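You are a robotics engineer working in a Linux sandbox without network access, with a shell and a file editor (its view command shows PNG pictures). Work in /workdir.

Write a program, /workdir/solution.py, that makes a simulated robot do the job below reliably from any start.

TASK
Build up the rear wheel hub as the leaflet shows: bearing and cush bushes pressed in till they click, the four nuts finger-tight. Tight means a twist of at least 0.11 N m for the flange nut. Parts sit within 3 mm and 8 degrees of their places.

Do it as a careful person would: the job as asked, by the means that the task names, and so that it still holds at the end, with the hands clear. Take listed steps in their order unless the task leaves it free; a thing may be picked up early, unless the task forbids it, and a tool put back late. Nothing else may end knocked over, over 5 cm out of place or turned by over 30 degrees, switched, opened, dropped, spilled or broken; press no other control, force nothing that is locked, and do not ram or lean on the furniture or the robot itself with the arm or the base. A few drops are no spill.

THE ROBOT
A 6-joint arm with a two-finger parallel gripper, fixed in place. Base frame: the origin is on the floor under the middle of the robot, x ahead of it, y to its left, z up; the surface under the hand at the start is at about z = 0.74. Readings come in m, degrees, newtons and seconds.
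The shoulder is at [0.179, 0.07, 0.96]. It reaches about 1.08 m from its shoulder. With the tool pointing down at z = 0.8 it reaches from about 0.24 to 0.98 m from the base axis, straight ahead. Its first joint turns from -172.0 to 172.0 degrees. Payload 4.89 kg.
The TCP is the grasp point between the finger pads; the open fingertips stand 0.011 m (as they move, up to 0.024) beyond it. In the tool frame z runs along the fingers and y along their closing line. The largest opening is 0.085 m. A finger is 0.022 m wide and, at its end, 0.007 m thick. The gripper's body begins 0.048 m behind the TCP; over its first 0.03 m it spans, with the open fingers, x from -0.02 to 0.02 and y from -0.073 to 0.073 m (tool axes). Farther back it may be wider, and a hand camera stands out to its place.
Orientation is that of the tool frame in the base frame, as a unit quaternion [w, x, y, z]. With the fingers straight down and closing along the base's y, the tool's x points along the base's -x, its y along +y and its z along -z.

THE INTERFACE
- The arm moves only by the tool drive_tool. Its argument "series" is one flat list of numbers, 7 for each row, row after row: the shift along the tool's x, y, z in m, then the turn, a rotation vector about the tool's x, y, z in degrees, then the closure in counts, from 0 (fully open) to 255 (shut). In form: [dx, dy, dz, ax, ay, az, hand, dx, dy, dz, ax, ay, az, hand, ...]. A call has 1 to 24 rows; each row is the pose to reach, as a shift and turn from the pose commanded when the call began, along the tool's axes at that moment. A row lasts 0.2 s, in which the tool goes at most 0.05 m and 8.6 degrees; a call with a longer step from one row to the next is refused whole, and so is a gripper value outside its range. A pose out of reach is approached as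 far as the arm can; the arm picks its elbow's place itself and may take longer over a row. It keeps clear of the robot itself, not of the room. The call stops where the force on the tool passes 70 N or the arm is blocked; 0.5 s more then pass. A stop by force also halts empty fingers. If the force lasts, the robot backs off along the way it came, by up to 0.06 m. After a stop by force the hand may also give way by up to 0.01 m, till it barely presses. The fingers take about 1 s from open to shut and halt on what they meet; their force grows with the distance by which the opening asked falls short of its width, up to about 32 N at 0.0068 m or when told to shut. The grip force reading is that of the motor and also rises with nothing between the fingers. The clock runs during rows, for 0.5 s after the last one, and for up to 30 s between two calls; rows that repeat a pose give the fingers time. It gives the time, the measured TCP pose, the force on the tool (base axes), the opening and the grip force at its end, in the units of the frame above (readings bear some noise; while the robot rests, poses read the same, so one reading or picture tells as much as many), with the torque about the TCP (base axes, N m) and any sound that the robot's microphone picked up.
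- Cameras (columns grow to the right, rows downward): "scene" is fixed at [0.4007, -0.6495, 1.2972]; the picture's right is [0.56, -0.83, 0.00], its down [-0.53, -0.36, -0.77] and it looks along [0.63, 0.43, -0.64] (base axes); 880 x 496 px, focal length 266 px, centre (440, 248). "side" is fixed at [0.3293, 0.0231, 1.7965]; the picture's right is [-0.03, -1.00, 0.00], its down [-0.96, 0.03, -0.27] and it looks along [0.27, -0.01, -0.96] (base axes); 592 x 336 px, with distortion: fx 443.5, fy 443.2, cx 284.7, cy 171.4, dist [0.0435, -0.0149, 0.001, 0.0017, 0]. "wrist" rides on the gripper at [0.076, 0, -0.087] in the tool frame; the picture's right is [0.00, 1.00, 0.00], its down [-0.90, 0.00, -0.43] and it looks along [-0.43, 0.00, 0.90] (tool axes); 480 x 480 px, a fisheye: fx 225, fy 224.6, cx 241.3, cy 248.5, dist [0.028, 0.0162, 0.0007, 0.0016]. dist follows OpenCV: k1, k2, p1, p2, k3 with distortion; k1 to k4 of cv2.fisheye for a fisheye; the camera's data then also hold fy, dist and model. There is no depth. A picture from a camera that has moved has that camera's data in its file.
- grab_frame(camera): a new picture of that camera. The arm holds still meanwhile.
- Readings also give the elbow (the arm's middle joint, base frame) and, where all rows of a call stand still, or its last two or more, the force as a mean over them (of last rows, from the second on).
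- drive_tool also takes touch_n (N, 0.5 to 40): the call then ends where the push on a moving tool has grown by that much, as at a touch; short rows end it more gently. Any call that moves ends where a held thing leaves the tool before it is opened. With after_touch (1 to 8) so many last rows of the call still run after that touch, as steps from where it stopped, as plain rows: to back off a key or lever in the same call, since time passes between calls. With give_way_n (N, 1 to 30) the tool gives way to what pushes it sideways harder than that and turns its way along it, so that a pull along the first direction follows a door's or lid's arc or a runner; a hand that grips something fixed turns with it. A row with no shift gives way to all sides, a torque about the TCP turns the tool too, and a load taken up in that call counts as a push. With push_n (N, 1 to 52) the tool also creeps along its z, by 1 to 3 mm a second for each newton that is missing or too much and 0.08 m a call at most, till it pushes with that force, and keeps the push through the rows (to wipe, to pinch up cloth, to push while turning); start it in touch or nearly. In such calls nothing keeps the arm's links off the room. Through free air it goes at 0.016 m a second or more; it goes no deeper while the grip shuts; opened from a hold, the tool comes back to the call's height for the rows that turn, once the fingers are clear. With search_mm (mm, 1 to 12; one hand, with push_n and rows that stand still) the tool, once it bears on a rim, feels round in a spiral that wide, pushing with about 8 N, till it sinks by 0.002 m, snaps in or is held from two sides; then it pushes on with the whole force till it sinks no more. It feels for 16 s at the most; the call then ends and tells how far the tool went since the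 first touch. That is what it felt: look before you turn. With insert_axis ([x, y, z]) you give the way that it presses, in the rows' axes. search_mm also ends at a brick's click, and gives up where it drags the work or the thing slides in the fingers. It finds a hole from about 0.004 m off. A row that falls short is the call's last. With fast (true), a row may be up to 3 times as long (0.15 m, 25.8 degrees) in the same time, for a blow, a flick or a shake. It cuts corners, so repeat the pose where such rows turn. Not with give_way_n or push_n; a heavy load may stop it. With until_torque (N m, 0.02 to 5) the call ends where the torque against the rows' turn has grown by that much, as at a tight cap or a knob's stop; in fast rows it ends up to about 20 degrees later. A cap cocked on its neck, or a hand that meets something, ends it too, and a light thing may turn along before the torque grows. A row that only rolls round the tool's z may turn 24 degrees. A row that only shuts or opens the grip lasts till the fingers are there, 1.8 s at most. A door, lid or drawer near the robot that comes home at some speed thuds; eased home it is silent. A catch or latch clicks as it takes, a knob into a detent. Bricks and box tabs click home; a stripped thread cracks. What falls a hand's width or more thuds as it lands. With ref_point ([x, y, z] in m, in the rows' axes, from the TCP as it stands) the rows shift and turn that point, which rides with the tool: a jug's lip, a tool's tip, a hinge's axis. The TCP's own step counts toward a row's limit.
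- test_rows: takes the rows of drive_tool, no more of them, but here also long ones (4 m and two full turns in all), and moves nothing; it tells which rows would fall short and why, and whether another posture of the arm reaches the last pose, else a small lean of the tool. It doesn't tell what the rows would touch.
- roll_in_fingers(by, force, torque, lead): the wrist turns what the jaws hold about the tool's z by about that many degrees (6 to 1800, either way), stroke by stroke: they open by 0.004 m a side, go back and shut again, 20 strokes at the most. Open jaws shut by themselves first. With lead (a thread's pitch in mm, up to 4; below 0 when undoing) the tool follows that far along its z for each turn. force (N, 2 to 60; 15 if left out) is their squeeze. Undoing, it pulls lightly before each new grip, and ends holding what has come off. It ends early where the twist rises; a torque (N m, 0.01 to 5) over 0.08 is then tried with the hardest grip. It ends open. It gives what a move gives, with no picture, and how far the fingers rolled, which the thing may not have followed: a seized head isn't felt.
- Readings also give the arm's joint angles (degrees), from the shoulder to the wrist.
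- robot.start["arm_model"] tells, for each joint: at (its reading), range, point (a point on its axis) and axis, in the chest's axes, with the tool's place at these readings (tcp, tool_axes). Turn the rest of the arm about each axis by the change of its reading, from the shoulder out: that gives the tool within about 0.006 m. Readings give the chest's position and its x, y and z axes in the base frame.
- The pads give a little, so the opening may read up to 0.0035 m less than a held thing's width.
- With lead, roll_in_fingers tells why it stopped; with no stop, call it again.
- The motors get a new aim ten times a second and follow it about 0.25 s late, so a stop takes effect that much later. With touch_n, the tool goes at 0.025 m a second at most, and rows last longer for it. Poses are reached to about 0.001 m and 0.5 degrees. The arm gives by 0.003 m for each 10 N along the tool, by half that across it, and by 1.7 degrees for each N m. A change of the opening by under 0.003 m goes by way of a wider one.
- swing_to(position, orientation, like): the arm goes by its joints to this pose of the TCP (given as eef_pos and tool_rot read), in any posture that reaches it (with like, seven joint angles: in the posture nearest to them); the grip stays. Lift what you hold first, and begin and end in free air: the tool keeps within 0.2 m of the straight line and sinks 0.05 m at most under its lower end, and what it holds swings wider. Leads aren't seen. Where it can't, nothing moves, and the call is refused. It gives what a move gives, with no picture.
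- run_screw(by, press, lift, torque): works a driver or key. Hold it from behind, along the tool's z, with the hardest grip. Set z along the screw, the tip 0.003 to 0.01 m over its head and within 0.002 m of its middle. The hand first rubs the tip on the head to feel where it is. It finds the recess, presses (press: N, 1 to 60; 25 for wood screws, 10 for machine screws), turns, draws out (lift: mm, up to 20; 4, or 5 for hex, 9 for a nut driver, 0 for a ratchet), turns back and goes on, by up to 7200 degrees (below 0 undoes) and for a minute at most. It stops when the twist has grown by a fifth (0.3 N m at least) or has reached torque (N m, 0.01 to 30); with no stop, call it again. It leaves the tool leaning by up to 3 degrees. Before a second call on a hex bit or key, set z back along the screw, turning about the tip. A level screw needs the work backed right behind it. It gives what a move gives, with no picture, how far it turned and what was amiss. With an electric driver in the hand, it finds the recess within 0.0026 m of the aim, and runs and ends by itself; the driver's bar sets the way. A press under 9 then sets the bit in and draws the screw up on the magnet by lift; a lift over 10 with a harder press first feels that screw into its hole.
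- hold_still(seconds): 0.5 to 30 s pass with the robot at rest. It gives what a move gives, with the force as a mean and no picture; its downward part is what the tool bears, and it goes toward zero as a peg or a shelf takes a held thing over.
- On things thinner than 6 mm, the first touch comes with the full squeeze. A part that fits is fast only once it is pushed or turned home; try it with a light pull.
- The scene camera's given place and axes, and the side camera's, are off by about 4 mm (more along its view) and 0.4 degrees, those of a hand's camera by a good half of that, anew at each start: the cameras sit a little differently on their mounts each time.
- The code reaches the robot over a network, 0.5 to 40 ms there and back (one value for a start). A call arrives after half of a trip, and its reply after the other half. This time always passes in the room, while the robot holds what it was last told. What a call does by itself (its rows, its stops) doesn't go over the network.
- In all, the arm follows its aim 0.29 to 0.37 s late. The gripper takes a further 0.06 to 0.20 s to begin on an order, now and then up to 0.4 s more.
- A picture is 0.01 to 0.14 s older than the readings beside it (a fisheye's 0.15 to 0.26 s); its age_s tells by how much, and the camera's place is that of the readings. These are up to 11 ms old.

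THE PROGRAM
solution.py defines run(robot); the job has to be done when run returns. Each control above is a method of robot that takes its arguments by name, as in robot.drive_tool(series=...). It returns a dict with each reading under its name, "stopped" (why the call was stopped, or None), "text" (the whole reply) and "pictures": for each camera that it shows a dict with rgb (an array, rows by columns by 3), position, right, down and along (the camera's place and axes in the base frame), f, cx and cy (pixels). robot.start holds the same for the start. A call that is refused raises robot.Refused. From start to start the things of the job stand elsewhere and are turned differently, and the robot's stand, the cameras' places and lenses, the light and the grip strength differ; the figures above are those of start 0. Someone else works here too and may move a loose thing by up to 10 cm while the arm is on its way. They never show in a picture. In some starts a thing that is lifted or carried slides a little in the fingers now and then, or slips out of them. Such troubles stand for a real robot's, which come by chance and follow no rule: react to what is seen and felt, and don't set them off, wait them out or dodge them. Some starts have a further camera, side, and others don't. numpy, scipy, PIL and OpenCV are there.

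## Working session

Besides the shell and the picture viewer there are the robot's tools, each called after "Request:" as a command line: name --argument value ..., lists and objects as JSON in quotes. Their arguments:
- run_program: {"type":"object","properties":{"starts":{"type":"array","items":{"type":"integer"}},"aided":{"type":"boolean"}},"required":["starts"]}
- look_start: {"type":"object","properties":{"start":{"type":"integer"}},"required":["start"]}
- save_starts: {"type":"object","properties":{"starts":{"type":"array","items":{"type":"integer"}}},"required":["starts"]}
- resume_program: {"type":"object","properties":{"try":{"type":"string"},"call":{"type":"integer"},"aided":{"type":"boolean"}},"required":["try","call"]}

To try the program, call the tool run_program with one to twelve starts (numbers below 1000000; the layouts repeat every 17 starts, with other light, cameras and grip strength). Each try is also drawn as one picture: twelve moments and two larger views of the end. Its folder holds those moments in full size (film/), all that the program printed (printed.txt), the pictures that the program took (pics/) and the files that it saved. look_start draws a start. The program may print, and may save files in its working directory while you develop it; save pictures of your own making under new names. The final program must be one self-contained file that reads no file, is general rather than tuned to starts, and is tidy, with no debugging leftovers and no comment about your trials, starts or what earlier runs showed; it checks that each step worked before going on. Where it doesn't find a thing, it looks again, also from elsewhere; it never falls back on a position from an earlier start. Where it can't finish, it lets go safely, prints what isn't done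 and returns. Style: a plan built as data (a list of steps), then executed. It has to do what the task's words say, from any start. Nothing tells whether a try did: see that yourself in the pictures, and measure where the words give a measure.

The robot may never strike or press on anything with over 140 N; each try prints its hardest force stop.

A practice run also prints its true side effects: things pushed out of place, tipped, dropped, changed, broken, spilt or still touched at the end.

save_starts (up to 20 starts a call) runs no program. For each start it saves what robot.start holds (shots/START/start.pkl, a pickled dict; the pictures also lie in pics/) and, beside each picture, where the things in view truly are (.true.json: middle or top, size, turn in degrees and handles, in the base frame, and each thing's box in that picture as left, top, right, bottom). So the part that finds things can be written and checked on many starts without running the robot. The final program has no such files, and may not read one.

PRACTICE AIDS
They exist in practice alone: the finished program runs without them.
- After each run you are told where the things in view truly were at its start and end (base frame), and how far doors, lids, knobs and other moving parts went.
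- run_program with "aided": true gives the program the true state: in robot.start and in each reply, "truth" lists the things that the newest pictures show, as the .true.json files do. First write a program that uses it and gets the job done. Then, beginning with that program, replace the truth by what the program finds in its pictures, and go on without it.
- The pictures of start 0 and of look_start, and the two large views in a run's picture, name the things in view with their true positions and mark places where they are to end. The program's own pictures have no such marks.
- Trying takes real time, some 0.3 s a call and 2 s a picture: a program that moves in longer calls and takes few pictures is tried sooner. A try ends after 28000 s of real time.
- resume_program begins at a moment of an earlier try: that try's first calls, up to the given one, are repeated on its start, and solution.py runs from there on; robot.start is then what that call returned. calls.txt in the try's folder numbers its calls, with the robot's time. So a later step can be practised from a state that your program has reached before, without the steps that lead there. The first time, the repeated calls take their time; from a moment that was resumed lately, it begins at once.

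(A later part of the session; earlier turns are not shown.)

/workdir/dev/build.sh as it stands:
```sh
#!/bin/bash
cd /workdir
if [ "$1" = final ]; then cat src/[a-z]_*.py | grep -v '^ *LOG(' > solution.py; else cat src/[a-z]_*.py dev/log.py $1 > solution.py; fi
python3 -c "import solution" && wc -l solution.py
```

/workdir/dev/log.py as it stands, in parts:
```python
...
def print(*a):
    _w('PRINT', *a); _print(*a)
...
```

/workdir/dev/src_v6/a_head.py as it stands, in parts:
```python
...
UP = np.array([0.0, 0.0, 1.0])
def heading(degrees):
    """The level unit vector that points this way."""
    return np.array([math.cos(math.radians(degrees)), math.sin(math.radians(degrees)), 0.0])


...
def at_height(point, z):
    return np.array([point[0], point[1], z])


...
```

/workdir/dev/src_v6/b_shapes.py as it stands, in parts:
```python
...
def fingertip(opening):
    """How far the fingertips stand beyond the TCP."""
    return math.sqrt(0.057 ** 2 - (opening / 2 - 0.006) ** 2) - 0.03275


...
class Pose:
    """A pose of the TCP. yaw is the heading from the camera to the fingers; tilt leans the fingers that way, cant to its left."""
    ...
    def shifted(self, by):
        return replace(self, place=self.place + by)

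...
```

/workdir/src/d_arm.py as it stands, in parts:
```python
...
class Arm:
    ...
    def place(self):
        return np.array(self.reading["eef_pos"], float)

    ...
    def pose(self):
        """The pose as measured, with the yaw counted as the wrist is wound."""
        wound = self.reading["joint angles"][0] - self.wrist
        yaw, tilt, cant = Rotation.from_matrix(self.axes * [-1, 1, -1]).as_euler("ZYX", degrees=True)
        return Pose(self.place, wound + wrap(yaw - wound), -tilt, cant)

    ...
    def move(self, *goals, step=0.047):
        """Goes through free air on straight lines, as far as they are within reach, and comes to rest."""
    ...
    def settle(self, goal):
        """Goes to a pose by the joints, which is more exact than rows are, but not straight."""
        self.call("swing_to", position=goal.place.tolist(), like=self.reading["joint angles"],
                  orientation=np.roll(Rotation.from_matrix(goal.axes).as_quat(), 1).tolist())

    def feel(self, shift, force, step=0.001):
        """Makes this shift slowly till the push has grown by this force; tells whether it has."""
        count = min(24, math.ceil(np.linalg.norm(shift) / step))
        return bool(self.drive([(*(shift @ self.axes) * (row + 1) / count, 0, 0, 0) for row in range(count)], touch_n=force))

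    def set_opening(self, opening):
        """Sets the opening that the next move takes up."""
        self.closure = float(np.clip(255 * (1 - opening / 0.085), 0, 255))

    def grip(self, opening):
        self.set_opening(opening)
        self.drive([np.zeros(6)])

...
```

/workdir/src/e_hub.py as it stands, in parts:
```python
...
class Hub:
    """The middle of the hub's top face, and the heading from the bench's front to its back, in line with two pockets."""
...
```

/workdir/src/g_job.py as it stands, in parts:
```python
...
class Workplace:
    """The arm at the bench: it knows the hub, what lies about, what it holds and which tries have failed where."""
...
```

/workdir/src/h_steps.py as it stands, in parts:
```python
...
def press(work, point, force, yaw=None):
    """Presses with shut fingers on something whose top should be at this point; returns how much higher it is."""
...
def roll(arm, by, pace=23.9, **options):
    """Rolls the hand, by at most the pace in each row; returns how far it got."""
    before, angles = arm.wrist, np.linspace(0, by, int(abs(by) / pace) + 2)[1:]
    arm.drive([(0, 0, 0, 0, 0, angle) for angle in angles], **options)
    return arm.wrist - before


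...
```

```bash
cd /workdir; cat src/g_job.py
```

```text
# ---------------------------------------------------------------- fetching parts

TRAVEL_HEIGHT, AISLE, FINGER_PLAY, DRAG_LENGTH = 0.19, 0.1, 0.014, 0.07
SURVEY_POSES = ((0.06, 0, 0, 10), (0.06, 0.3, 0, 10), (-0.11, 0.3, 0, 5), (-0.11, 0, 0, 5), (-0.11, -0.3, 0, 5), (0.06, -0.3, 0, 10),
                (0.1, -0.08, -90, 0))  # behind the hub, to its left, yaw, tilt
LOOKOUTS = ((0.09, 0.06, -65, 0), (-0.03, 0.05, -20, 0), (-0.03, -0.05, 20, 0), (0.09, -0.06, 65, 0))
GRASPS = (((0,), (0,)), ((0,), (0.006, -0.006)), ((8, -8, 15, -15, 22, -22), (0,)), ((30, -30, 38, -38, 45, -45), (0,)),
          ((-50, -55, -60), (0,)))  # tilts, and offsets along the tool's x, from the best to the worst


@dataclass
class Held:
    """A part in the fingers: its middle in the tool frame, its turn less the tool's yaw, and the tilt that holds it upright."""
    kind: Kind
    width: float
    middle: np.ndarray
    turn: float
    tilt: float

    def pose_for(self, foot, yaw, tilt=0):
        pose = Pose(foot + self.kind.height / 2 * UP, yaw, tilt)
        return pose.shifted(-pose.axes @ self.middle)

    def part_at(self, pose):
        """The part as it is with the hand upright at this pose."""
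        return Part(self.kind, pose.to_room(self.middle) - self.kind.height / 2 * UP, pose.yaw + self.turn)


def upright_tilt(part, grasp):
    """The tilt at which the hand holds a part upright once it has taken it; only a nut's two ends differ."""
    foot_ahead = abs(wrap(grasp.yaw - part.turn)) < 90 if part.kind is NUT else grasp.tilt >= 0
    return wrap(grasp.tilt - (part.lean if foot_ahead else -part.lean))


def cheapest(options, cost):
    """The option that costs least, or None if none is possible."""
    least, best = min(((cost(option), option) for option in options), key=lambda pair: pair[0], default=(math.inf, None))
    return best if least < math.inf else None


class Workplace:
    """The arm at the bench: it knows the hub, what lies about, what it holds and which tries have failed where."""

    def __init__(self, robot):
        self.arm = Arm(robot)
        self.hub = self.bench = self.held = None
        self.surveys, self.catches, self.failures, self.slides = 0, 0, [], 0
        self.in_doubt = True   # whether the map needs making anew
        self.astray = None     # the kind of a part that has been taken up and neither fitted nor put down
        self.earlier = None    # views of the hub from before the present step

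    def begin_step(self):
        self.astray, self.earlier, self.failures, self.slides = None, None, [], 0

    def travel(self, goal):
        """Goes to a pose over everything on the bench, keeping in front of the leaflets on the way."""
        def above(pose):
            return pose.shifted(max(0, self.hub.table + TRAVEL_HEIGHT - pose.place[2]) * UP)

        def in_aisle(pose):
            return pose.shifted(-max(0, self.hub.offsets(pose.place)[0] - AISLE) * heading(self.hub.turn))

        start, end = above(self.arm.pose), above(goal)
        self.arm.move(start, in_aisle(start), in_aisle(end), end, goal)

    def views_from(self, poses, height, aside=0.0):
        self.arm.set_opening(0.085)
        views = []
        for back, left, yaw, tilt in poses:
            self.travel(Pose(self.hub.spot(back, left + aside, height), self.hub.turn + yaw, tilt))
            views.append(self.arm.look())
            LOG("view", self, height)
        return views

    def look_round_hub(self):
        return self.views_from(LOOKOUTS, 0.2)

    def survey(self):
        """Maps the bench if the map is in doubt, from other places each time."""
        if self.in_doubt:
            self.bench = Bench(self.hub, self.views_from(SURVEY_POSES, 0.28, (0, 0.06, -0.06)[self.surveys % 3]), self.bench)
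            self.surveys, self.in_doubt = self.surveys + 1, False
            LOG("survey", self)

    def failed_yaws(self, part):
        return [yaw for spot, yaw in self.failures if apart(spot, part.spot) < 0.015]

    def note_failure(self, part):
        self.failures.append((part.spot, self.arm.pose.yaw))

    @contextmanager
    def working_at(self, part):
        """Notes what fails here, so that the next try comes from another side."""
        try:
            yield
        except Trouble:
            self.note_failure(part)
            raise

    def choose(self, kind):
        """The likeliest part of this kind; the farther along the bench a thing lies, the likelier it is of another kit."""
        def doubt(part):
            if part.kind is kind:
                mistaken = -0.5 * part.known
            elif kind.square or part.kind.square or (part.kind.colour == "brass") != (kind.colour == "brass"):
                return math.inf
            else:
                mistaken = 0.3 * part.known + 0.45 * (part.kind.colour != kind.colour) + {TUBE: 0.4, BUSH: 0.12}.get(kind, 0)
            aside = abs(self.hub.offsets(part.spot)[1])
            return aside + 0.5 * (aside > 0.42) + mistaken + 0.1 * len(self.failed_yaws(part))

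        self.survey()
        part = cheapest(self.bench.parts, doubt)
        if part is None:
            raise Trouble(f"no {kind.name} is to be seen")
        return part

    def hover_over(self, pose, kind):
        return self.arm.within_reach(pose.backed_off(0.05 + 0.75 * min(kind.radius, 0.054)))

    def approach_cost(self, space, part, opening, pose):
        """How awkward it is to look at a part and then to bring the hand to this pose at it."""
        failed = sum(max(0, 1 - abs(pose.yaw - yaw) / 50) for yaw in self.failed_yaws(part))
        if failed > 1.7 or not self.arm.reaches(pose):
            return math.inf
        hover = self.hover_over(pose, part.kind)
        return (space.crowding([self.arm.cloud(each, opening) for each in (pose, pose.backed_off(0.025), hover)])
                + space.poor_sight(part, hover) + 3 * failed
                + math.hypot(pose.tilt, pose.cant) / 15 + abs(pose.yaw - self.hub.turn) / 600
                + min(abs(pose.yaw - self.arm.pose.yaw), 20) / 100)

    def plan_grasp(self, part, righting=False):
        """The most upright grasp at which the hand is clear of everything else, or None.

        With righting, a grasp comes first from which a fallen part can be turned up by a quarter.
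        """
        kind, space, lying = part.kind, Space(self.bench, part), part.lean == LYING
        line = part.to_room((kind.height - kind.depth) * UP) if lying else part.spot + (kind.height - kind.depth) * UP
        line[2] = max(line[2], self.hub.table + 0.001 + 0.008 * lying)
        yaws = part.turn + np.arange(-540, 541, 180 if lying else 90) if lying or kind.square else bearing_of(line) + np.arange(-180, 181, 8)

        def grasp(yaw, tilt, offset):
            pose = Pose(line, yaw, tilt)
            offset -= 0 if lying else 0.011 * math.sin(math.radians(tilt))
            return pose.shifted(pose.axes @ [offset, kind.aside, -fingertip(kind.width)])

        def grasps(tilts, offsets=(0,)):
            return [grasp(yaw, tilt, offset) for yaw in yaws for tilt in tilts for offset in offsets]

        choices = [grasps(*choice) for choice in GRASPS]
        if righting and part.lean:
            choices.insert(0, [pose for pose in grasps((42, -48)) if abs(upright_tilt(part, pose)) < part.lean])
        cost = partial(self.approach_cost, space, part, kind.width + FINGER_PLAY)
        return next(filter(None, (cheapest(poses, cost) for poses in choices)), None)

    def plan_drag(self, part):
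        """Where the shut fingers, leaning any way, can bear on a part's top, and the shift that takes it into the open."""
        space = Space(self.bench, part)
        top, facing = part.spot + part.height * UP, bearing_of(part.spot)

        def bearing_on_top(yaw, way, lean):
            pose = Pose.leaning(top, facing + yaw, facing + way, lean)
            points = pose.to_room(hand_cloud(0))
            return pose.shifted(top - points[points[:, 2] < points[:, 2].min() + 0.0005].mean(0))

        def shift_cost(shift):
            way = np.linspace(0, 1, 8)[:, None] * shift
            poses, room = [pose.shifted(by) for by in way], space.room[space.grid.cells(part.spot + way)]
            if room.min() < min(part.spread + 0.003, room[0]) or not all(map(self.arm.reaches, poses)):
                return math.inf
            return 0.01 * space.crowding([self.arm.cloud(each, 0) for each in poses]) + 0.4 * shift @ heading(facing) - min(room[-1], 0.06)

        pose = cheapest([bearing_on_top(yaw, way, lean) for yaw in range(-135, 136, 15) for way in range(-30, 31, 10)
                         for lean in (15, 22, 30, 38, 44, 50, 55)], partial(self.approach_cost, space, part, 0))
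        shift = cheapest(DRAG_LENGTH * ring(24), shift_cost) if pose else None
        if shift is None:
            raise Trouble(f"the hand cannot get at the {part.kind.name}")
        return pose, shift

    def plan_side_view(self, part, grasp, opening):
        """A pose from over which a part shows from another side than from over this grasp, or None."""
        space = Space(self.bench, part)

        def cost(pose):
            hover = self.hover_over(pose, part.kind)
            if not self.arm.reaches(hover):
                return math.inf
            return (space.crowding([self.arm.cloud(hover, opening)]) + space.poor_sight(part, hover)
                    + abs(abs(pose.yaw - grasp.yaw) - 80) / 100 + 10 * pose.place[2] + abs(pose.yaw - self.hub.turn) / 600)

        return cheapest([Pose(part.middle + rise * UP, grasp.yaw + side * turn)
                         for rise in (0, 0.03) for side in (1, -1) for turn in (50, 65, 80, 95, 110)], cost)

    def plan_rescue(self, stray):
        """Any grasp that will lift a fallen part, with the opening for it, or None; a flat part is taken along its axis."""
        kind, space = stray.kind, Space(self.bench, stray)
        yaws = bearing_of(stray.spot) + np.arange(-180, 181, 15)
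        if kind.square:
            choices = [[(Pose.leaning(stray.to_room((kind.height - depth) * UP), yaw, stray.turn, stray.lean), 0) for yaw in yaws]
                       for depth in (kind.depth, 0.003, -0.002)]
        else:
            choices = [[(Pose(stray.middle + rise * UP, yaw, tilt), offset) for yaw in yaws for tilt in tilts for offset in offsets
                        for rise in np.arange(-0.002, stray.height / 2 - 0.002, max(0.003, stray.height / 8))] for tilts, offsets in GRASPS]

        def opening(pose):
            width = max(2 * kind.radius, np.ptp(stray.to_room(kind.hull) @ pose.axes[:, 1]))
            return round(kind.width + 0.012 if kind.square else width + 0.006 + 0.3 * kind.radius, 3)

        def cost(pose):
            return self.approach_cost(space, stray, opening(pose), pose) + 60 * opening(pose) + 250 * (not kind.square) * pose.place[2]

        for choice in choices:
            grasp = cheapest([pose.shifted(pose.axes @ [offset, kind.aside, -fingertip(kind.width)]) for pose, offset in choice], cost)
            if grasp:
                return grasp, opening(grasp)
        return None

    def plan_access(self, part, righting=False):
        """The best way to get at a part: the hand's pose and opening, and the deed that follows."""
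        grasp = self.plan_grasp(part, righting) if part.lean in (UPRIGHT, LYING, UPSIDE_DOWN) else None
        if grasp:
            return grasp, part.kind.width + FINGER_PLAY, partial(self.take, part, grasp)
        rescue = self.plan_rescue(part) if part.lean else None
        if rescue:
            return *rescue, partial(self.rescue, part, *rescue)
        pose, shift = self.plan_drag(part)
        return pose, 0, partial(self.drag, part, pose, shift)

    def hover(self, pose, kind, opening):
        self.arm.set_opening(opening)
        goal, now = self.hover_over(pose, kind), self.arm.pose
        if np.linalg.norm(goal.place - now.place) > 0.03 or np.linalg.norm(goal.angles - now.angles) > 15:
            self.travel(goal)

    def inspect(self, part):
        """Looks at a part from close by, a small one from two sides, and corrects the map."""
        pose, opening, _ = self.plan_access(part)
        views = []
        for each in filter(None, (not part.kind.square and self.plan_side_view(part, pose, opening), pose)):
            self.hover(each, part.kind, opening)
            views.append(self.arm.look())
            LOG("view", self, 0)
            for solid in self.hub.solids():
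                views[-1].disregard(solid, 3)
        found, support = examine(views, part, self.hub.table)
        LOG("inspect", self, part, found, support, len(views))
        if support < (0.5 if part.kind.square else 0.6):
            raise Trouble(f"the {part.kind.name} is not where it was seen")
        part.kind, part.spot, part.turn, part.lean, part.known = found.kind, found.spot, found.turn, found.lean, True

    def drag(self, part, pose, shift):
        """Slides a part that cannot be grasped where it is."""
        arm = self.arm
        self.hover(pose, part.kind, 0)
        arm.move(pose.shifted(0.006 * UP))
        arm.settle(pose.shifted(0.006 * UP))
        if arm.feel(-0.014 * UP, 4):
            LOG("drag", self, pose, shift, arm.place - pose.place)
            arm.drive([(*(shift @ arm.axes) * row / 12, 0, 0, 0) for row in range(1, 13)])
            LOG("dragged", self, arm.reading["contact_force"])
            part.spot = part.spot + shift
        arm.move(arm.pose.shifted(0.02 * UP))

    def hold(self, part, width, tilt):
        """Counts a part as being in the fingers."""
        arm = self.arm
        middle = (part.middle - arm.place) @ arm.axes * [1, 0, 1] - [0, part.kind.aside, 0]
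        self.held, self.astray = Held(part.kind, width, middle, part.turn - arm.pose.yaw, tilt), part.kind
        self.bench.parts.remove(part)

    def take(self, part, grasp):
        arm, kind = self.arm, part.kind
        self.hover(grasp, kind, kind.width + FINGER_PLAY)
        approach = grasp.backed_off(kind.depth + 0.008)
        arm.move(approach)
        arm.settle(approach)
        if arm.feel(grasp.place - approach.place, 4, 0.003) and np.linalg.norm(arm.place - grasp.place) > 0.002:
            raise Trouble(f"the fingers met something at the {kind.name}")
        arm.grip(0)
        by_flange = kind is NUT and part.lean == UPRIGHT and arm.opening > 0.0167
        if by_flange or not -0.0035 < arm.opening - kind.width < 0.004:
            raise Trouble(f"the fingers missed the {kind.name}")
        self.hold(part, kind.width, upright_tilt(part, grasp))
        LOG("took", self, grasp)
        arm.move(arm.pose.shifted(0.03 * UP))
        self.check_hold()

    def rescue(self, stray, grasp, opening):
        """Takes a part from wherever it has fallen, and sets it on the open table."""
        arm, kind = self.arm, stray.kind
        self.hover(grasp, kind, opening)
        arm.move(grasp.backed_off(0.025))
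        arm.settle(grasp.backed_off(0.025))
        if arm.feel((0.031 + 0.004 * kind.square) * grasp.axes[:, 2], 3, 0.0015):
            arm.move(arm.pose.backed_off(fingertip(kind.width) - fingertip(opening) + 0.0005))
        LOG("rescue", self, grasp, opening)
        arm.grip(0)
        least = 0.9 * kind.width if kind.square else 0.007
        if arm.opening < least or arm.feel(-0.03 * grasp.axes[:, 2], 20, 0.002) or arm.opening < least:
            raise Trouble(f"the fallen {kind.name} could not be lifted")
        self.hold(stray, least + 0.003, 0 if kind.square else grasp.tilt)
        self.put_down()
        self.in_doubt = True

    def on_map(self, part):
        """Whether a part that has fallen is on the map, standing or lying on the table, and can be fetched as any other."""
        kind = part.kind
        plain = part.lean < 12 if kind.square else part.spot[2] < self.hub.table + 0.012
        return plain and len(self.failed_yaws(part)) < 3 and any(
            apart(other.spot, part.spot) < 0.018 and (other.kind is kind or not (kind.square or other.kind.square)) for other in self.bench.parts)

    def check_hold(self):
        held = self.held
        if self.arm.opening < held.width - 0.005:
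            self.held = None
            raise Trouble(f"the {held.kind.name} has slipped out of the fingers")

    def check_slide(self):
        """A part that has slid is taken anew; if that keeps happening, it is left to the touch to judge."""
        self.check_hold()
        held = self.held
        slide = offset_in_fingers(self.arm.look(), held.part_at(self.arm.pose))
        LOG("slide", self, slide)
        if abs(slide) > 0.0016 and self.slides < 2:
            self.slides += 1
            raise Trouble(f"the {held.kind.name} has slid in the fingers")

    def let_go(self):
        """Opens the fingers a little and draws them back."""
        self.held = None
        self.arm.grip(self.arm.opening + 0.012)
        self.arm.move(self.arm.pose.backed_off(0.035))

    def put_down(self):
        """Sets what is held on a free place of the table, as nearly upright as the hand can tilt."""
        arm, held, space = self.arm, self.held, Space(self.bench, None)
        lean = next(lean for lean in (UPRIGHT, LYING, -LYING, UPSIDE_DOWN) if -61 < wrap(held.tilt + lean) < 46)
        spot, tilt, back = space.free_spot(), wrap(held.tilt + lean), 180 * (lean < 0)

        def cost(pose):
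            if not arm.reaches(pose):
                return math.inf
            crowding = space.crowding([arm.cloud(each, held.kind.width + 0.01) for each in (pose, pose.backed_off(0.035))])
            return min(crowding, 9) + abs(wrap(pose.yaw + back - bearing_of(spot))) / 200

        pose = cheapest([held.pose_for(spot + 0.008 * UP, bearing_of(spot) + yaw, tilt) for yaw in range(-165, 166, 15)], cost)
        if pose is None:
            raise Trouble(f"there is no place to put the {held.kind.name} down")
        self.travel(pose.shifted(0.012 * UP))
        self.check_hold()
        arm.feel(-0.046 * UP, 2)
        self.check_hold()
        self.let_go()
        self.bench.parts.append(Part(held.kind, spot, pose.yaw + back + held.turn * held.kind.square, abs(lean), True))
        self.astray = None

    def get_at(self, part, *kinds):
        """Inspects a part and, if it is of one of these kinds and where the map has it, takes or shifts it."""
        self.earlier = self.earlier or self.look_round_hub()
        expected = part.spot
        with self.working_at(part):
            self.inspect(part)
            if part.kind not in kinds:
                self.note_failure(part)
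            elif apart(part.spot, expected) < 0.012:
                *_, deed = self.plan_access(part, righting=True)
                deed()

    def fetch(self, kind):
        """Ends with a part of this kind held upright; one that cannot be had so is first set up at a better place."""
        for _ in range(12):
            self.get_at(self.choose(kind), kind)
            if self.held and not self.held.tilt and abs(self.held.middle[0]) < 0.004:
                return
            if self.held:
                self.put_down()
        raise Trouble(f"no {kind.name} could be taken")

    def look_for_fallen(self):
        """What has newly come to lie round the hub, and the first of it that cannot be fetched as any other part."""
        views = self.look_round_hub()
        self.survey()
        found = list(newcomers(self.earlier, views, self.astray, self.hub))
        return found, next((part for part in found if not self.on_map(part)), None)

    def bring_back(self, stray):
        """Gets a fallen part onto the open table."""
        self.bench.add_stray(stray)
        with self.working_at(stray):
            *_, deed = self.plan_access(stray)
            deed()
        if self.astray:
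            raise Trouble(f"the fallen {stray.kind.name} has only been shifted")

    def recover(self):
        """Frees the hand after a trouble. Unless a part was simply put down again, the map is then in doubt."""
        self.in_doubt = True
        for _ in range(4):
            try:
                if self.held:
                    self.arm.move(self.arm.pose.shifted(0.03 * UP))
                    self.check_hold()
                    self.put_down()
                    self.in_doubt = False
                    return
            except Trouble as trouble:
                print(f"While freeing the hand: {trouble}")
        if self.held:
            raise Stuck(f"the {self.held.kind.name} cannot be put down")
        with suppress(Trouble):
            self.let_go()
```

```bash
cd /workdir; cat src/h_steps.py
```

```text
# ---------------------------------------------------------------- fitting parts

TRIES, RUN_DOWN, FINGER_TIGHT = 14, 2130, 0.19


@dataclass(frozen=True)
class Fitting:
    """A part and its place: so far from the hub's axis, that way from the hub's turn; heights count from the hub's top."""
    name: str
    kind: Kind
    finish: Callable
    mouth: float      # where the part's foot meets what it goes into
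    entered: float    # where the foot is safely in
    lowest: float     # how far the hand brings the foot down
    seated: float     # the part's top when it is home
    spread: float = 0.0
    way: float = 0.0

    def point(self, hub, height):
        return hub.top + self.spread * heading(hub.turn + self.way) + height * UP

    def face(self, hub, side=1):
        """Where the part's top can be felt when it is home."""
        return self.point(hub, self.seated) + side * self.kind.face * heading(hub.turn + 90)

    def carry_out(self, work):
        if not (work.astray and track_down(work, self)):
            work.fetch(self.kind)
            insert(work, self)
        self.finish(work, self)
        work.hub.columns += self.kind.columns(self.point(work.hub, self.seated - self.kind.height), work.hub.turn)


@dataclass(frozen=True)
class Chore:
    """A step that prepares the work or makes sure of it."""
    name: str
    carry_out: Callable


def locate_hub(work):
    work.hub = measure_hub(work.arm, find_hub(work.arm))


def stand_clear(work):
    work.arm.set_opening(0.085)
    work.travel(Pose(work.hub.spot(-0.1, 0, 0.25), work.hub.turn))


def hemmed_in(work, part):
    """Whether the sprocket, once it is on, would keep the hand from taking a nut or the collar upright."""
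    if part.kind not in (NUT, COLLAR) or apart(part.spot, work.hub.top) > 0.2 or len(work.failed_yaws(part)) > 2:
        return False
    work.bench.parts.append(Part(SPROCKET, work.hub.top + 0.018 * UP))
    grasp = work.plan_grasp(part)
    work.bench.parts.pop()
    return not grasp or grasp.tilt != 0


def make_room(work):
    """Moves parts that would be hemmed in to the open table, while the hand can still get at them."""
    stray = work.astray and work.look_for_fallen()[1]
    if stray:
        work.bring_back(stray)
    work.survey()
    for _ in range(8):
        part = next((part for part in work.bench.parts if hemmed_in(work, part)), None)
        if part:
            work.get_at(part, NUT, COLLAR)
        if work.held:
            work.put_down()


def track_down(work, step):
    """Looks for a part that has left the hand. Tells whether it is in its place; from elsewhere it is brought to the table."""
    hub, kind, place = work.hub, step.kind, step.point(work.hub, step.seated)
    left_there = apart(work.arm.place, place) < 0.02
    found, stray = work.look_for_fallen()
    if apart(stray.spot, place) < 0.005 and len(work.failed_yaws(stray)) % 3 == 0 if stray else left_there and not found:
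        work.travel(Pose(step.face(hub) + 0.07 * UP, hub.turn))
        if -0.0015 < press(work, step.face(hub), 2) < min(step.entered + kind.height - step.seated, 0.0125):
            work.note_failure(Part(kind, place))
            return True
    if stray:
        work.bring_back(stray)
    return False


def insert(work, step):
    """Brings the part that is held over its place and lowers it in; if it meets the rim, it is tried a little aside."""
    arm, hub, held = work.arm, work.hub, work.held
    yaw = hub.turn - wrap(held.turn, 90) * held.kind.square
    force, pace = (2, 0.0005) if held.kind is NUT else (5, 0.0015)

    def foot_height():
        return (held.part_at(arm.pose).spot - hub.top)[2]

    work.travel(held.pose_for(step.point(hub, step.mouth + 0.012), yaw))
    for aside in (0, 0.0008, -0.0008):
        work.check_slide()
        LOG("inhand", work, step)
        arm.settle(held.pose_for(step.point(hub, step.mouth + 0.003) + aside * heading(yaw), yaw))
        for share in (1, 1, 1.6):
            arm.feel((step.lowest - foot_height()) * UP, share * force, pace)
            LOG("lowered", work, step, foot_height())
            work.check_hold()
            if foot_height() < step.entered:
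                return
        arm.move(held.pose_for(step.point(hub, step.mouth + 0.012), yaw), step=0.005)
    raise Trouble("it does not go in")


def press(work, point, force, yaw=None):
    """Presses with shut fingers on something whose top should be at this point; returns how much higher it is."""
    arm = work.arm
    pose = Pose(point + fingertip(0) * UP, arm.pose.yaw if yaw is None else yaw)
    arm.set_opening(0)
    arm.move(Pose(at_height(pose.place, max(arm.place[2], pose.place[2] + 0.02)), pose.yaw))
    arm.grip(0)
    arm.feel(pose.place - arm.place - 0.012 * UP, force, 0.002)
    excess = arm.place[2] - pose.place[2]
    arm.move(pose.shifted(0.035 * UP))
    LOG("top", work, force, excess)
    return excess


def press_home(work, step, forces, clicked=lambda: True):
    """Lets the part go and presses it, harder each time, till its top is where it belongs."""
    if work.held:
        work.let_go()
    for force in forces:
        excess = press(work, step.face(work.hub), force)
        if excess < -0.0015:
            raise Trouble("it is not at its place")
        if excess < 0.0012 and clicked():
            return
    raise Trouble("it does not go home")


def drop_in(work, step):
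    press_home(work, step, (4, 12, 25))


def lay_on(work, step):
    """For a part with an open middle, which is felt on either side."""
    drop_in(work, step)
    if abs(press(work, step.face(work.hub, -1), 4)) > 0.0015:
        raise Trouble("it does not lie flat")


def press_in(work, step):
    arm = work.arm
    enough = min(arm.clicks, work.catches) + 1
    press_home(work, step, (12, 25, 38), lambda: arm.clicks >= enough)
    work.catches += 1


def roll(arm, by, pace=23.9, **options):
    """Rolls the hand, by at most the pace in each row; returns how far it got."""
    before, angles = arm.wrist, np.linspace(0, by, int(abs(by) / pace) + 2)[1:]
    arm.drive([(0, 0, 0, 0, 0, angle) for angle in angles], **options)
    return arm.wrist - before


def regrip(arm, top, opening):
    """Lets go of the nut whose top is at this point, rolls back, and takes it by its flats with the hand's axis on its own."""
    to_flats = 30 * (arm.opening > 0.0138)
    arm.grip(0.024)
    roll(arm, -to_flats - 60 * ((arm.wrist - to_flats + 165) // 60))
    aim = goal = Pose(top + (fingertip(NUT.width) - NUT.depth) * UP, arm.pose.yaw)
    for _ in range(3):
        arm.settle(aim)
        LOG("centre", None, np.round(1000 * (arm.place - goal.place), 1))
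        if np.abs(goal.place - arm.place)[:2].max() < 0.00055:
            break
        aim = aim.shifted(0.7 * (goal.place - arm.place))
    arm.grip(opening)
    if arm.opening < 0.012:
        raise Trouble("it has come off its stud")


def run_down(arm, home, left):
    """Spins the nut down by so many degrees, in a light grip that yields; tells whether it ran freely so far."""
    for _ in range(10):
        regrip(arm, home + THREAD_PITCH * (left + 50) / 360 * UP, 0.0115)
        left -= roll(arm, min(left, 160 - arm.wrist), 13.6, give_way_n=1, until_torque=0.3)
        LOG("spun", None, left, arm.reading["contact_force"], arm.reading["torque"], arm.opening)
        if left < 60 or arm.twist > FINGER_TIGHT:
            break
    return left < 60


def tighten(arm, home):
    """Turns the nut on in small steps till the twist is enough; tells whether it is."""
    for count in range(40):
        if not count or arm.wrist > 155:
            regrip(arm, home, 0)
            arm.drive([np.zeros(6)] * 4, give_way_n=1)
        by = roll(arm, min(np.clip((FINGER_TIGHT + 0.01 - arm.twist) / 0.011, 3, 15), 160 - arm.wrist), until_torque=0.3)
        LOG("twist", None, by, arm.reading["contact_force"], arm.twist, arm.opening, "STOP" * (arm.twist >= FINGER_TIGHT))
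        if arm.twist >= FINGER_TIGHT:
            return True
    return False


def screw_on(work, step):
    arm, home = work.arm, step.point(work.hub, step.seated)
    left = RUN_DOWN if work.held else np.clip(360 * press(work, home, 2) / THREAD_PITCH - 120, 1, RUN_DOWN)
    work.held = None
    ran_freely, tight = run_down(arm, home, left), tighten(arm, home)
    arm.grip(0.024)
    arm.move(arm.pose.backed_off(0.035))
    if not tight:
        raise Trouble("it does not get tight")
    if not ran_freely and press(work, home, 2) > 0.001:
        raise Stuck("it has jammed on its stud")


def reseat_bushes(work):
    """Work on the carrier can unlatch a bush: presses over each till all have clicked and none lets go any more."""
    arm, hub = work.arm, work.hub
    for force in (10, 10, 15, 22, 30):
        if arm.clicks >= work.catches and not arm.popped:
            return
        arm.popped = False
        for way in (180, 270, 0, 90):
            point, yaw = hub.top + 0.033 * heading(hub.turn + way) + 0.016 * UP, hub.turn + 90 * (way % 180 == 0)
            arm.set_opening(0)
            arm.move(Pose(at_height(arm.place, point[2] + 0.06), arm.pose.yaw), Pose(point + 0.06 * UP, yaw))
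            press(work, point, force, yaw)
    if arm.clicks < work.catches:
        print("Not sure: a cush bush was heard to let go, and not to click again.")


PLAN = [
    Chore("finding the hub", locate_hub),
    Fitting("distance tube", TUBE, drop_in, -0.012, -0.02, -0.029, -0.012),
    Fitting("bearing", BEARING, press_in, 0, -0.0035, -0.005, 0),
    *[Fitting(f"cush bush {count + 1}", BUSH, press_in, 0, -0.006, -0.0105, 0.002, POCKET_RING, 90 * count) for count in range(4)],
    Chore("room for the nuts and the collar", make_room),
    Fitting("sprocket carrier", CARRIER, drop_in, 0.002, -0.009, -0.02, 0.022),
    Fitting("sprocket", SPROCKET, lay_on, 0.0255, 0.024, 0.017, 0.016),
    *[Fitting(f"flange nut {count + 1}", NUT, screw_on, 0.0255, 0.0245, 0.02, 0.028, STUD_RING, way)
      for count, way in enumerate((45, 225, 135, 315))],
    Chore("bushes home under the nuts", reseat_bushes),
    Fitting("axle collar", COLLAR, drop_in, 0.0215, 0.016, 0.011, 0.034),
    Chore("bushes home at the end", reseat_bushes),
]


def persist(work, step):
    """Carries a step out, with fresh tries after troubles and after pictures that make no sense."""
    work.begin_step()
    for _ in range(TRIES):
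        try:
            return step.carry_out(work)
        except (Trouble, ValueError, cv2.error) as trouble:
            print(f"{step.name}: {trouble}")
            LOG("trouble", work)
            work.recover()
    raise Stuck("too many tries have failed")


def run(robot):
    work, left = Workplace(robot), list(PLAN)
    LOG("begin", work)
    try:
        while left:
            persist(work, left[0])
            left.pop(0)
    except Stuck as reason:
        print(f"Stopped at {left[0].name}: {reason}. Not done: {', '.join(step.name for step in left)}.")
    if work.hub and not work.held:
        with suppress(Stuck):
            persist(work, Chore("standing clear", stand_clear))
    LOG("end", work)
```

```bash
cd /workdir; ls runs | tail -30; grep -n "heard\|top\|lowered\|took" runs/048_start114/log.txt | sed -n 1,140p | cut -c1-170
```

```text
047_start26
047_start27
047_start28
047_start29
048_start111
048_start112
048_start113
048_start114
048_start115
048_start116
048_start117
048_start118
048_start119
048_start120
048_start121
048_start122
050_start112
051_start112
051_start124
051_start128
051_start130
051_start131
051_start132
051_start133
051_start134
051_start135
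051_start136
051_start138
051_start139
052_start112
6:  108 #62 took distance tube opening 0.0178 foot [0.2, -0.0, 32.4] 0.0 off [-0.6, -0.2, -0.2] yaw/tilt 61.5 0
9:  117 #67 lowered distance tube reached -28.4 off [0.0, -0.2] F [1.3, 0.0, -0.1]
10:  127 #73 top 4 N excess 0.0 clicks 0
13:  156 #90 took bearing opening 0.0368 foot [0.3, 0.0, 22.7] 0.0 off [0.4, 0.2, 0.4] yaw/tilt 64.98 0
16:  164 #95 lowered bearing reached -5.5 off [0.2, 0.4] F [0.1, -0.3, -0.6]
17:      heard snap at 174.3
18:  175 #101 top 12 N excess -0.1 clicks 1
21:  206 #119 took cush bush opening 0.022 foot [-0.2, 0.0, 24.7] 0.0 off [-0.4, -0.1, 0.7] yaw/tilt 1.47 0
24:  214 #124 lowered cush bush 1 reached -10.2 off [-0.5, -0.1] F [-0.2, 1.2, -0.1]
25:      heard snap at 223.8
26:  225 #130 top 12 N excess 0.0 clicks 2
29:  255 #147 took cush bush opening 0.0219 foot [0.2, -0.0, 23.3] 0.0 off [-0.6, 0.3, -0.7] yaw/tilt 67.58 0
32:  263 #152 lowered cush bush 2 reached -10.6 off [0.2, 0.1] F [-0.1, -0.6, -0.4]
33:      heard snap at 272.6
34:  274 #158 top 12 N excess 0.2 clicks 3
37:  303 #175 took cush bush opening 0.0213 foot [-0.7, 0.0, 24.3] 0.0 off [0.8, -0.5, 0.3] yaw/tilt 65.73 0
40:  312 #180 lowered cush bush 3 reached -10.2 off [-0.0, -0.3] F [1.5, -0.4, 0.5]
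41:      heard snap at 320.9
42:  322 #186 top 12 N excess 0.1 clicks 4
45:  351 #203 took cush bush opening 0.0217 foot [-0.2, 0.0, 24.1] 0.0 off [0.1, -0.2, 0.1] yaw/tilt 60.55 0
48:  360 #208 lowered cush bush 4 reached -10.5 off [0.5, -0.1] F [0.4, -0.4, 0.1]
49:      heard snap at 368.9
50:  370 #214 top 12 N excess 0.1 clicks 5
53:  403 #231 took flange nut opening 0.0131 foot [-0.6, -0.0, 23.4] 0.0 off [-0.7, -0.0, -0.3] yaw/tilt 37.88 0
56:  449 #251 took sprocket carrier opening 0.0437 foot [0.7, 0.0, 31.5] 0.0 off [1.1, -0.7, 0.3] yaw/tilt -1.0 0
59:  459 #256 lowered sprocket carrier reached -15.51 off [0.8, -0.3] F [-1.4, 0.5, -2.3]
60:  468 #262 top 4 N excess 0.0 clicks 5
63:  493 #277 took sprocket opening 0.0527 foot [0.4, -46.7, 17.3] 0.0 off [-0.7, 0.3, 0.7] yaw/tilt 70.12 0
66:  501 #282 lowered sprocket reached 22.14 off [0.4, 0.5] F [-0.1, -0.8, -5.1]
67:      heard pop at 502.4
68:  511 #288 top 4 N excess 0.1 clicks 4
69:      heard snap at 518.0
70:  519 #292 top 4 N excess -0.1 clicks 5
73:  548 #309 took flange nut opening 0.0133 foot [0.3, 0.0, 24.6] 0.0 off [-0.0, -0.0, 0.9] yaw/tilt 64.2 0
76:  557 #314 lowered flange nut 1 reached 24.9 off [0.3, 0.0] F [0.4, -0.1, -0.1]
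77:      heard pop at 558.5
78:  558 #315 lowered flange nut 1 reached 23.3 off [0.1, 0.4] F [-0.5, 0.4, -1.8]
90:      heard pop, snap at 613.8
91:      heard snap, pop at 619.1
106:  688 #382 took flange nut opening 0.0132 foot [0.3, 0.0, 24.2] 0.0 off [-0.1, -0.3, 0.5] yaw/tilt -23.83 0
109:      heard snap at 696.4
110:  696 #387 lowered flange nut 2 reached 23.3 off [-0.1, -0.2] F [-0.5, 0.2, 0.2]
134:      heard pop, pop at 798.8
136:      heard snap, pop, pop at 799.6
138:      heard pop, snap, snap at 800.7
141:  832 #456 took flange nut opening 0.0149 foot [-0.1, -0.0, 23.3] 0.0 off [-0.3, 0.0, -0.4] yaw/tilt 66.65 0
144:  840 #461 lowered flange nut 3 reached 24.8 off [0.7, -0.0] F [0.6, -0.5, 0.0]
145:  841 #462 lowered flange nut 3 reached 24.9 off [0.7, -0.2] F [0.3, 0.4, -0.5]
146:      heard snap, snap at 843.1
147:  843 #463 lowered flange nut 3 reached 23.4 off [-0.3, -0.3] F [0.0, 0.5, 0.4]
171:  983 #532 took flange nut opening 0.0148 foot [0.6, 0.0, 23.2] 0.0 off [0.1, -0.3, -0.5] yaw/tilt -30.93 0
174:  992 #537 lowered flange nut 4 reached 23.4 off [0.2, -0.2] F [-0.9, -0.2, 0.0]
184:      heard pop at 1042.0
198:      heard pop, snap at 1092.5
200: 1104 #592 top 10 N excess 0.0 clicks 4
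201:      heard snap at 1114.7
202: 1116 #597 top 10 N excess -0.1 clicks 5
203: 1127 #602 top 10 N excess -0.1 clicks 5
204: 1138 #607 top 10 N excess 0.0 clicks 5
207: 1166 #624 took axle collar opening 0.0198 foot [0.3, -0.0, 24.9] 0.0 off [0.0, 0.1, -0.2] yaw/tilt -28.94 0
210: 1174 #629 lowered axle collar reached 14.0 off [0.3, -0.1] F [-0.2, -0.7, 0.9]
211: 1184 #635 top 4 N excess 0.0 clicks 5
```

```bash
cd /workdir; grep -n -B3 -A2 "heard" runs/051_start112/log.txt | cut -c1-190 | sed -n 30,220p
```

```text
88-  820 #401 inhand opening 0.0217 true-thought [0.1, 0.2, -0.7] turn -0.0 tilt 0
89-  824 #403 lowered cush bush 4 reached -10.2 off [-0.0, 0.3] F [0.0, -0.1, -0.6]
90:      heard snap at 833.4
91-  834 #409 top 12 N excess 0.1 clicks 5
92-  856 #419 inspect 1 sprocket carrier -> sprocket carrier 0.84 yaw/tilt 0 0 0 at [ 0.3577 -0.8611] turn -30.72 0 | true sprocket carrier [-0.3, -0.1] -120.0 0
--
113-  991 #491 slide 0.0001 true [0.5, 0.7, 0.0] tilt 1
114-  991 #491 inhand opening 0.0524 true-thought [0.5, 0.7, 0.0] turn 0.18 tilt 1
115-  994 #493 lowered sprocket reached 23.27 off [-0.0, 0.3] F [0.1, -1.2, -4.8]
116:      heard pop at 995.6
117- 1005 #499 top 4 N excess 0.1 clicks 4
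118:      heard snap at 1011.9
119- 1013 #503 top 4 N excess 0.0 clicks 5
120- 1035 #515 inspect 2 flange nut -> flange nut 1.0 yaw/tilt -79 0 0 at [ 0.5704 -0.714 ] turn 0.0 0 | true flange nut [0.4, -1.0] 29.0 0
--
181- 1348 #676 took flange nut opening 0.015 foot [-0.3, 0.0, 23.7] 0.0 off [-0.3, 0.0, 0.0] yaw/tilt -52.8 0
182- 1352 #679 slide 0.0002 true [0.9, 0.2, -0.2] tilt 0
183- 1352 #679 inhand opening 0.015 true-thought [0.9, 0.2, -0.2] turn 0.0 tilt 0
184:      heard pop at 1355.7
185- 1356 #681 lowered flange nut 3 reached 23.7 off [-0.4, 0.2] F [-0.7, 1.1, -2.2]
186-       centre [-0.5  0.   0.3]
--
208-       twist 5.6 [0.7, -0.4, 0.1] 0.28 0.0131 STOP
209- 1486 #747 inspect 2 flange nut -> flange nut 1.0 yaw/tilt -50 0 0 at [ 0.7448 -0.5851] turn 0.0 0 | true flange nut [-0.2, -0.1] -107.0 0
210- 1492 #751 took flange nut opening 0.0148 foot [-0.2, -0.0, 23.7] 0.0 off [-0.0, 0.2, 0.0] yaw/tilt -50.15 0
211:      heard thud at 1496.0
212-      FORCED
213-      DROP flange nut offsets [41.5, 13.7] height 188.5
--
225- 1637 #816 took flange nut opening 0.0145 foot [0.4, -0.0, 23.6] 0.0 off [-0.2, -0.3, -0.1] yaw/tilt -132.97 0
226- 1643 #819 slide -0.0006 true [0.3, 0.2, -0.0] tilt 1
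227- 1643 #819 inhand opening 0.0145 true-thought [0.3, 0.2, -0.0] turn 0.0 tilt 1
228:      heard pop at 1646.9
229- 1647 #821 lowered flange nut 4 reached 23.5 off [0.2, -0.9] F [0.0, -3.3, -2.9]
230:      heard pop at 1649.1
231-       centre [0.3 0.3 0.2]
232-       spun 1825.3 [0.4, 0.9, 0.1] [0.01, 0.03, 0.05] 0.0132
233-       centre [ 0.1  0.1 -0.1]
234:      heard snap at 1670.2
235-       spun 1525.5 [0.7, -0.2, 0.1] [0.02, -0.02, 0.04] 0.0133
236-       centre [ 0.6  0.4 -0.2]
--
251-       twist 14.9 [-0.2, 0.1, -0.2] 0.11 0.0127 
252-       twist 8.1 [-0.5, 0.3, -0.1] 0.19 0.0132 STOP
253- 1756 #874 top 10 N excess 0.2 clicks 3
254:      heard snap at 1766.7
255- 1768 #879 top 10 N excess 0.0 clicks 4
256- 1779 #884 top 10 N excess 0.1 clicks 4
--
271- 1957 #959 top 30 N excess 0.1 clicks 4
272- 1969 #964 top 30 N excess 0.1 clicks 4
273- 1981 #969 top 30 N excess 0.0 clicks 4
274:PRINT Not sure: a cush bush was heard to let go, and not to click again.
275- 2004 #981 inspect 2 axle collar -> axle collar 1.0 yaw/tilt 17 0 0 at [ 0.108 -0.867] turn 0.0 0 | true axle collar [-0.0, -0.0] -174.0 0
276- 2010 #985 took axle collar opening 0.0196 foot [-0.3, -0.0, 24.8] 0.0 off [-0.4, 0.1, -0.3] yaw/tilt 17.1 0
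--
317- 2295 #1120 top 30 N excess 0.1 clicks 4
318- 2308 #1125 top 30 N excess 0.2 clicks 4
319- 2320 #1130 top 30 N excess -0.2 clicks 4
320:PRINT Not sure: a cush bush was heard to let go, and not to click again.
321- 2322 #1131 end clicks 4 [('tube', [0.453, -0.622, 0.793], 180)]
```

```bash
cd /workdir; cat runs/0[345]*/log.txt | grep heard | sed 's/ at .*//' | sort | uniq -c | sort -rn | head -40; sed -n 181,210p runs/051_start112/log.txt | cut -c1-160; grep -n "1355\|135[0-9]\.\|136[0-9]\." runs/051_start112/calls.txt | cut -c1-260
```

```text
    387       heard snap
    101       heard pop
     77       heard thud
     62       heard pop, snap
     18       heard pop, pop
     13       heard snap, snap
      5       heard snap, pop
      3       heard snap, pop, pop
      3       heard pop, pop, pop
      2 PRINT Not sure: a cush bush was heard to let go, and not to click again.
      2       heard pop, snap, snap
      2       heard pop, snap, pop
      2       heard pop, pop, snap
      1       heard thud, thud, thud
      1       heard snap, snap, snap
      1       heard snap, pop, snap
      1       heard pop, pop, pop, pop
 1348 #676 took flange nut opening 0.015 foot [-0.3, 0.0, 23.7] 0.0 off [-0.3, 0.0, 0.0] yaw/tilt -52.8 0
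 1352 #679 slide 0.0002 true [0.9, 0.2, -0.2] tilt 0
 1352 #679 inhand opening 0.015 true-thought [0.9, 0.2, -0.2] turn 0.0 tilt 0
      heard pop at 1355.7
 1356 #681 lowered flange nut 3 reached 23.7 off [-0.4, 0.2] F [-0.7, 1.1, -2.2]
       centre [-0.5  0.   0.3]
       spun 1858.0 [-0.1, 0.1, 0.2] [0.0, 0.03, 0.05] 0.0144
       centre [-0.2  0.  -0. ]
       spun 1587.8 [-0.5, -0.2, -0.3] [0.01, -0.01, 0.02] 0.0132
       centre [ 0.2 -0.4  0.3]
       spun 1287.3 [-0.3, -0.5, 0.7] [-0.03, 0.01, 0.0] 0.0131
       centre [0.2 0.3 0.5]
       spun 987.7 [0.4, 0.5, -0.7] [-0.03, 0.0, -0.01] 0.0131
       centre [-0.1 -0.1 -0.4]
       spun 687.7 [0.7, -0.1, 0.6] [-0.01, -0.02, 0.03] 0.0132
       centre [-0.1  0.   0.3]
       spun 387.9 [-1.2, -0.5, 0.6] [-0.02, 0.01, 0.03] 0.0134
       centre [-0.2  0.3 -0.1]
       spun 87.9 [-0.2, 0.4, -0.7] [0.05, 0.0, 0.0] 0.0133
       centre [ 0.3  0.3 -0.2]
       spun 0.2 [0.9, -0.7, 0.2] [-0.01, 0.01, 0.03] 0.0133
       centre [0.3 0.1 0.5]
       twist 14.8 [-0.4, -0.3, -0.8] 0.02 0.0131 
       twist 14.9 [-0.9, 0.0, 0.1] 0.01 0.0131 
       twist 15.2 [-0.3, 3.5, -0.4] 0.01 0.0131 
       twist 14.4 [0.2, 0.5, -0.7] 0.18 0.0131 
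       twist 3.1 [0.3, -0.3, -0.2] 0.14 0.0131 
       twist 5.6 [0.7, -0.4, 0.1] 0.28 0.0131 STOP
 1486 #747 inspect 2 flange nut -> flange nut 1.0 yaw/tilt -50 0 0 at [ 0.7448 -0.5851] turn 0.0 0 | true flange nut [-0.2, -0.1] -107.0 0
 1492 #751 took flange nut opening 0.0148 foot [-0.2, -0.0, 23.7] 0.0 off [-0.0, 0.2, 0.0] yaw/tilt -50.15 0
678:678 1352.0 s drive_tool
679:679 1352.1 s grab_frame
680:680 1353.0 s swing_to
681:681 1355.7 s drive_tool
682:682 1356.7 s drive_tool
683:683 1358.2 s drive_tool
684:684 1359.1 s swing_to
685:685 1360.4 s drive_tool
686:686 1365.1 s drive_tool
687:687 1366.3 s drive_tool
688:688 1369.4 s drive_tool
```

```bash
cd /workdir; sed -n 270,300p runs/048_start114/calls.txt | cut -c1-220; sed -n 1,12p runs/048_start114/log.txt | cut -c1-200; ls runs/048_start114 runs/052_start112; cat runs/052_start112/printed.txt | cut -c1-300 | head -40
```

```text
270 480.4 s grab_frame
271 484.9 s drive_tool
272 484.9 s grab_frame
273 487.8 s drive_tool
274 488.7 s swing_to
275 490.5 s drive_tool
276 492.6 s drive_tool
277 492.6 s grab_frame
278 493.8 s drive_tool
279 497.9 s drive_tool
280 497.9 s grab_frame
281 499.0 s swing_to
282 501.1 s drive_tool
283 502.4 s drive_tool
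284 503.4 s drive_tool
285 504.4 s drive_tool
286 505.3 s drive_tool
287 510.1 s drive_tool
288 511.2 s drive_tool
289 512.6 s drive_tool
290 513.4 s drive_tool
291 518.0 s drive_tool
292 519.1 s drive_tool
293 522.5 s drive_tool
294 522.6 s grab_frame
295 525.5 s drive_tool
296 525.5 s grab_frame
297 528.4 s drive_tool
298 528.4 s grab_frame
299 531.3 s drive_tool
300 531.3 s grab_frame
    0 #0 begin
       sprocket 0.98
   67 #45 survey hub [0.8098 0.0303 0.828 ] -0.0404 rier cket tube  nut bush bush bush ring ring bush  nut ring llar  nut  nut
  101 #57 inspect 2 distance tube -> distance tube 0.98 yaw/tilt 61 0 0 at [ 0.6316 -0.072 ] turn 0.0 0 | true distance tube [-0.4, -0.0] 117.0 0
  108 #62 bore 0.0005 true [-0.2, 0.0, 0.5] tilt 0
  108 #62 took distance tube opening 0.0178 foot [0.2, -0.0, 32.4] 0.0 off [-0.6, -0.2, -0.2] yaw/tilt 61.5 0
  113 #65 slide 0.0004 true [-0.2, -0.5, -0.0] tilt 1
  113 #65 inhand opening 0.0178 true-thought [-0.2, -0.5, -0.0] turn 0.0 tilt 1
  117 #67 lowered distance tube reached -28.4 off [0.0, -0.2] F [1.3, 0.0, -0.1]
  127 #73 top 4 N excess 0.0 clicks 0
  150 #85 inspect 2 bearing -> bearing 0.98 yaw/tilt 65 0 0 at [ 0.9119 -0.3143] turn 0.0 0 | true wheel bearing [-0.1, 0.7] 155.0 0
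  156 #90 bore 0.0 true [0.6, -0.1, -0.0] tilt 0
runs/048_start114:
calls.txt
film
film.png
log.txt
pics
printed.txt
shots.pkl
solution.py

runs/052_start112:
calls.txt
film
film.png
log.txt
pics
printed.txt
solution.py
['stopped', 'text', 'taken', 'truth', 'pictures'] taken
resumed at [ 0.4761 -0.6013  0.91  ] 1959.6 [('distance tube', [0.431, -0.639, 0.837], 90), ('sprocket carrier', [0.184, -0.794, 0.761], 0), ('bright drive sprocket', [0.662, -0.5, 0.757], 0), ('axle collar', [0.108, -0.867, 0.75], 0), ('wheel bearing', [0.455, -0.6, 0.834], 0), ('cush bush', [0.427
0.033 12 180 7.8 0
0.033 12 270 1.3 0
0.033 12 0 -12.3 0
0.033 12 90 -4.1 0
0.065 8 180 -11.8 0
0.065 8 270 -12.0 0
0.065 8 0 -12.1 0
0.065 8 90 -12.1 0
0.065 16 180 -12.0 0
0.065 16 270 -11.4 0
0.065 16 0 -11.9 0
0.065 16 90 -12.2 0
0.065 28 180 -11.6 0
0.065 28 270 -12.2 0
0.065 28 0 -11.3 0
0.065 28 90 -11.9 0
Traceback (most recent call last):
  File "solution.py", line 441, in call
    self.reading = getattr(self.robot, control)(**arguments)
                   ~~~~~~~~~~~~~~~~~~~~~~~~~~~~^^^^^^^^^^^^^
Refused: 45 is not a number from 0.5 to 40

The above exception was the direct cause of the following exception:

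Traceback (most recent call last):
  File "solution.py", line 1749, in run
    e = press(work, point, force, yaw)
  File "solution.py", line 1494, in press
    arm.feel(pose.place - arm.place - 0.012 * UP, force, 0.002)
```

```bash
cd /workdir; cat > dev/x7.py <<'EOF'

def run(robot):
    robot.start.setdefault('arm_model', {'point': [[0.06, 0, 0]]})
    work = Workplace(robot); arm = work.arm
    work.hub = hub = Hub(np.array([0.8098, 0.0303, 0.828]), -0.04)
    arm.clicks = work.catches = 5
    def say(*a): print(round(arm.reading['clock']), *a, '| heard', arm.reading.get('heard'), 'clicks', arm.clicks, 'F', arm.reading['contact_force'], 'T', arm.reading['torque'])
    def at(radius, way, force):
        point, yaw = hub.top + radius * heading(hub.turn + way) + 0.016 * UP, hub.turn + 90 * (way % 180 == 0)
        arm.set_opening(0)
        arm.move(Pose(at_height(arm.place, point[2] + 0.04), arm.pose.yaw), Pose(point + 0.045 * UP, yaw))
        c = arm.clicks; arm.popped = False
        e = press(work, point, force, yaw)
        print('   press', radius, way, force, 'excess', round(e * 1000, 1), 'clicks', c, '->', arm.clicks, 'popped' * arm.popped)
    def fix():
        for force in (4, 10, 22):
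            for way in (180, 270, 0, 90):
                if arm.clicks >= 5: return
                at(0.033, way, force)
    def grab():
        arm.set_opening(0.056)
        p = Pose(hub.top + (0.0175 + fingertip(0.044)) * UP, hub.turn)
        arm.move(Pose(at_height(arm.place, p.place[2] + 0.03), arm.pose.yaw), p.shifted(0.03 * UP), p.shifted(0.01 * UP))
        arm.settle(p); arm.grip(0); say('gripped', arm.opening)
    def free():
        arm.grip(0.056); say('freed'); arm.move(arm.pose.shifted(0.03 * UP)); fix()
    for force in (3, 10, 30):
        at(0.066, 180, force); fix()
        at(0.066, 270, force); fix()
    for torque in (0.2, 0.6):
        grab()
        for by in (5, -10, 5):
            got = roll(arm, by, 1, until_torque=torque); say('twist', torque, by, round(got, 1))
        free()
    for force in (3, 10):
        grab()
        arm.feel(np.array([0, 0.004, 0]), force, 0.0005); say('side', force)
        free()
    grab()
    for k in range(4):
        arm.feel(0.001 * UP, 10, 0.0005); say('lift', k, arm.place[2])
    arm.feel(-0.008 * UP, 10, 0.0005); say('down')
    free()
EOF
dev/build.sh dev/x7.py
```

```text
1777 solution.py
```

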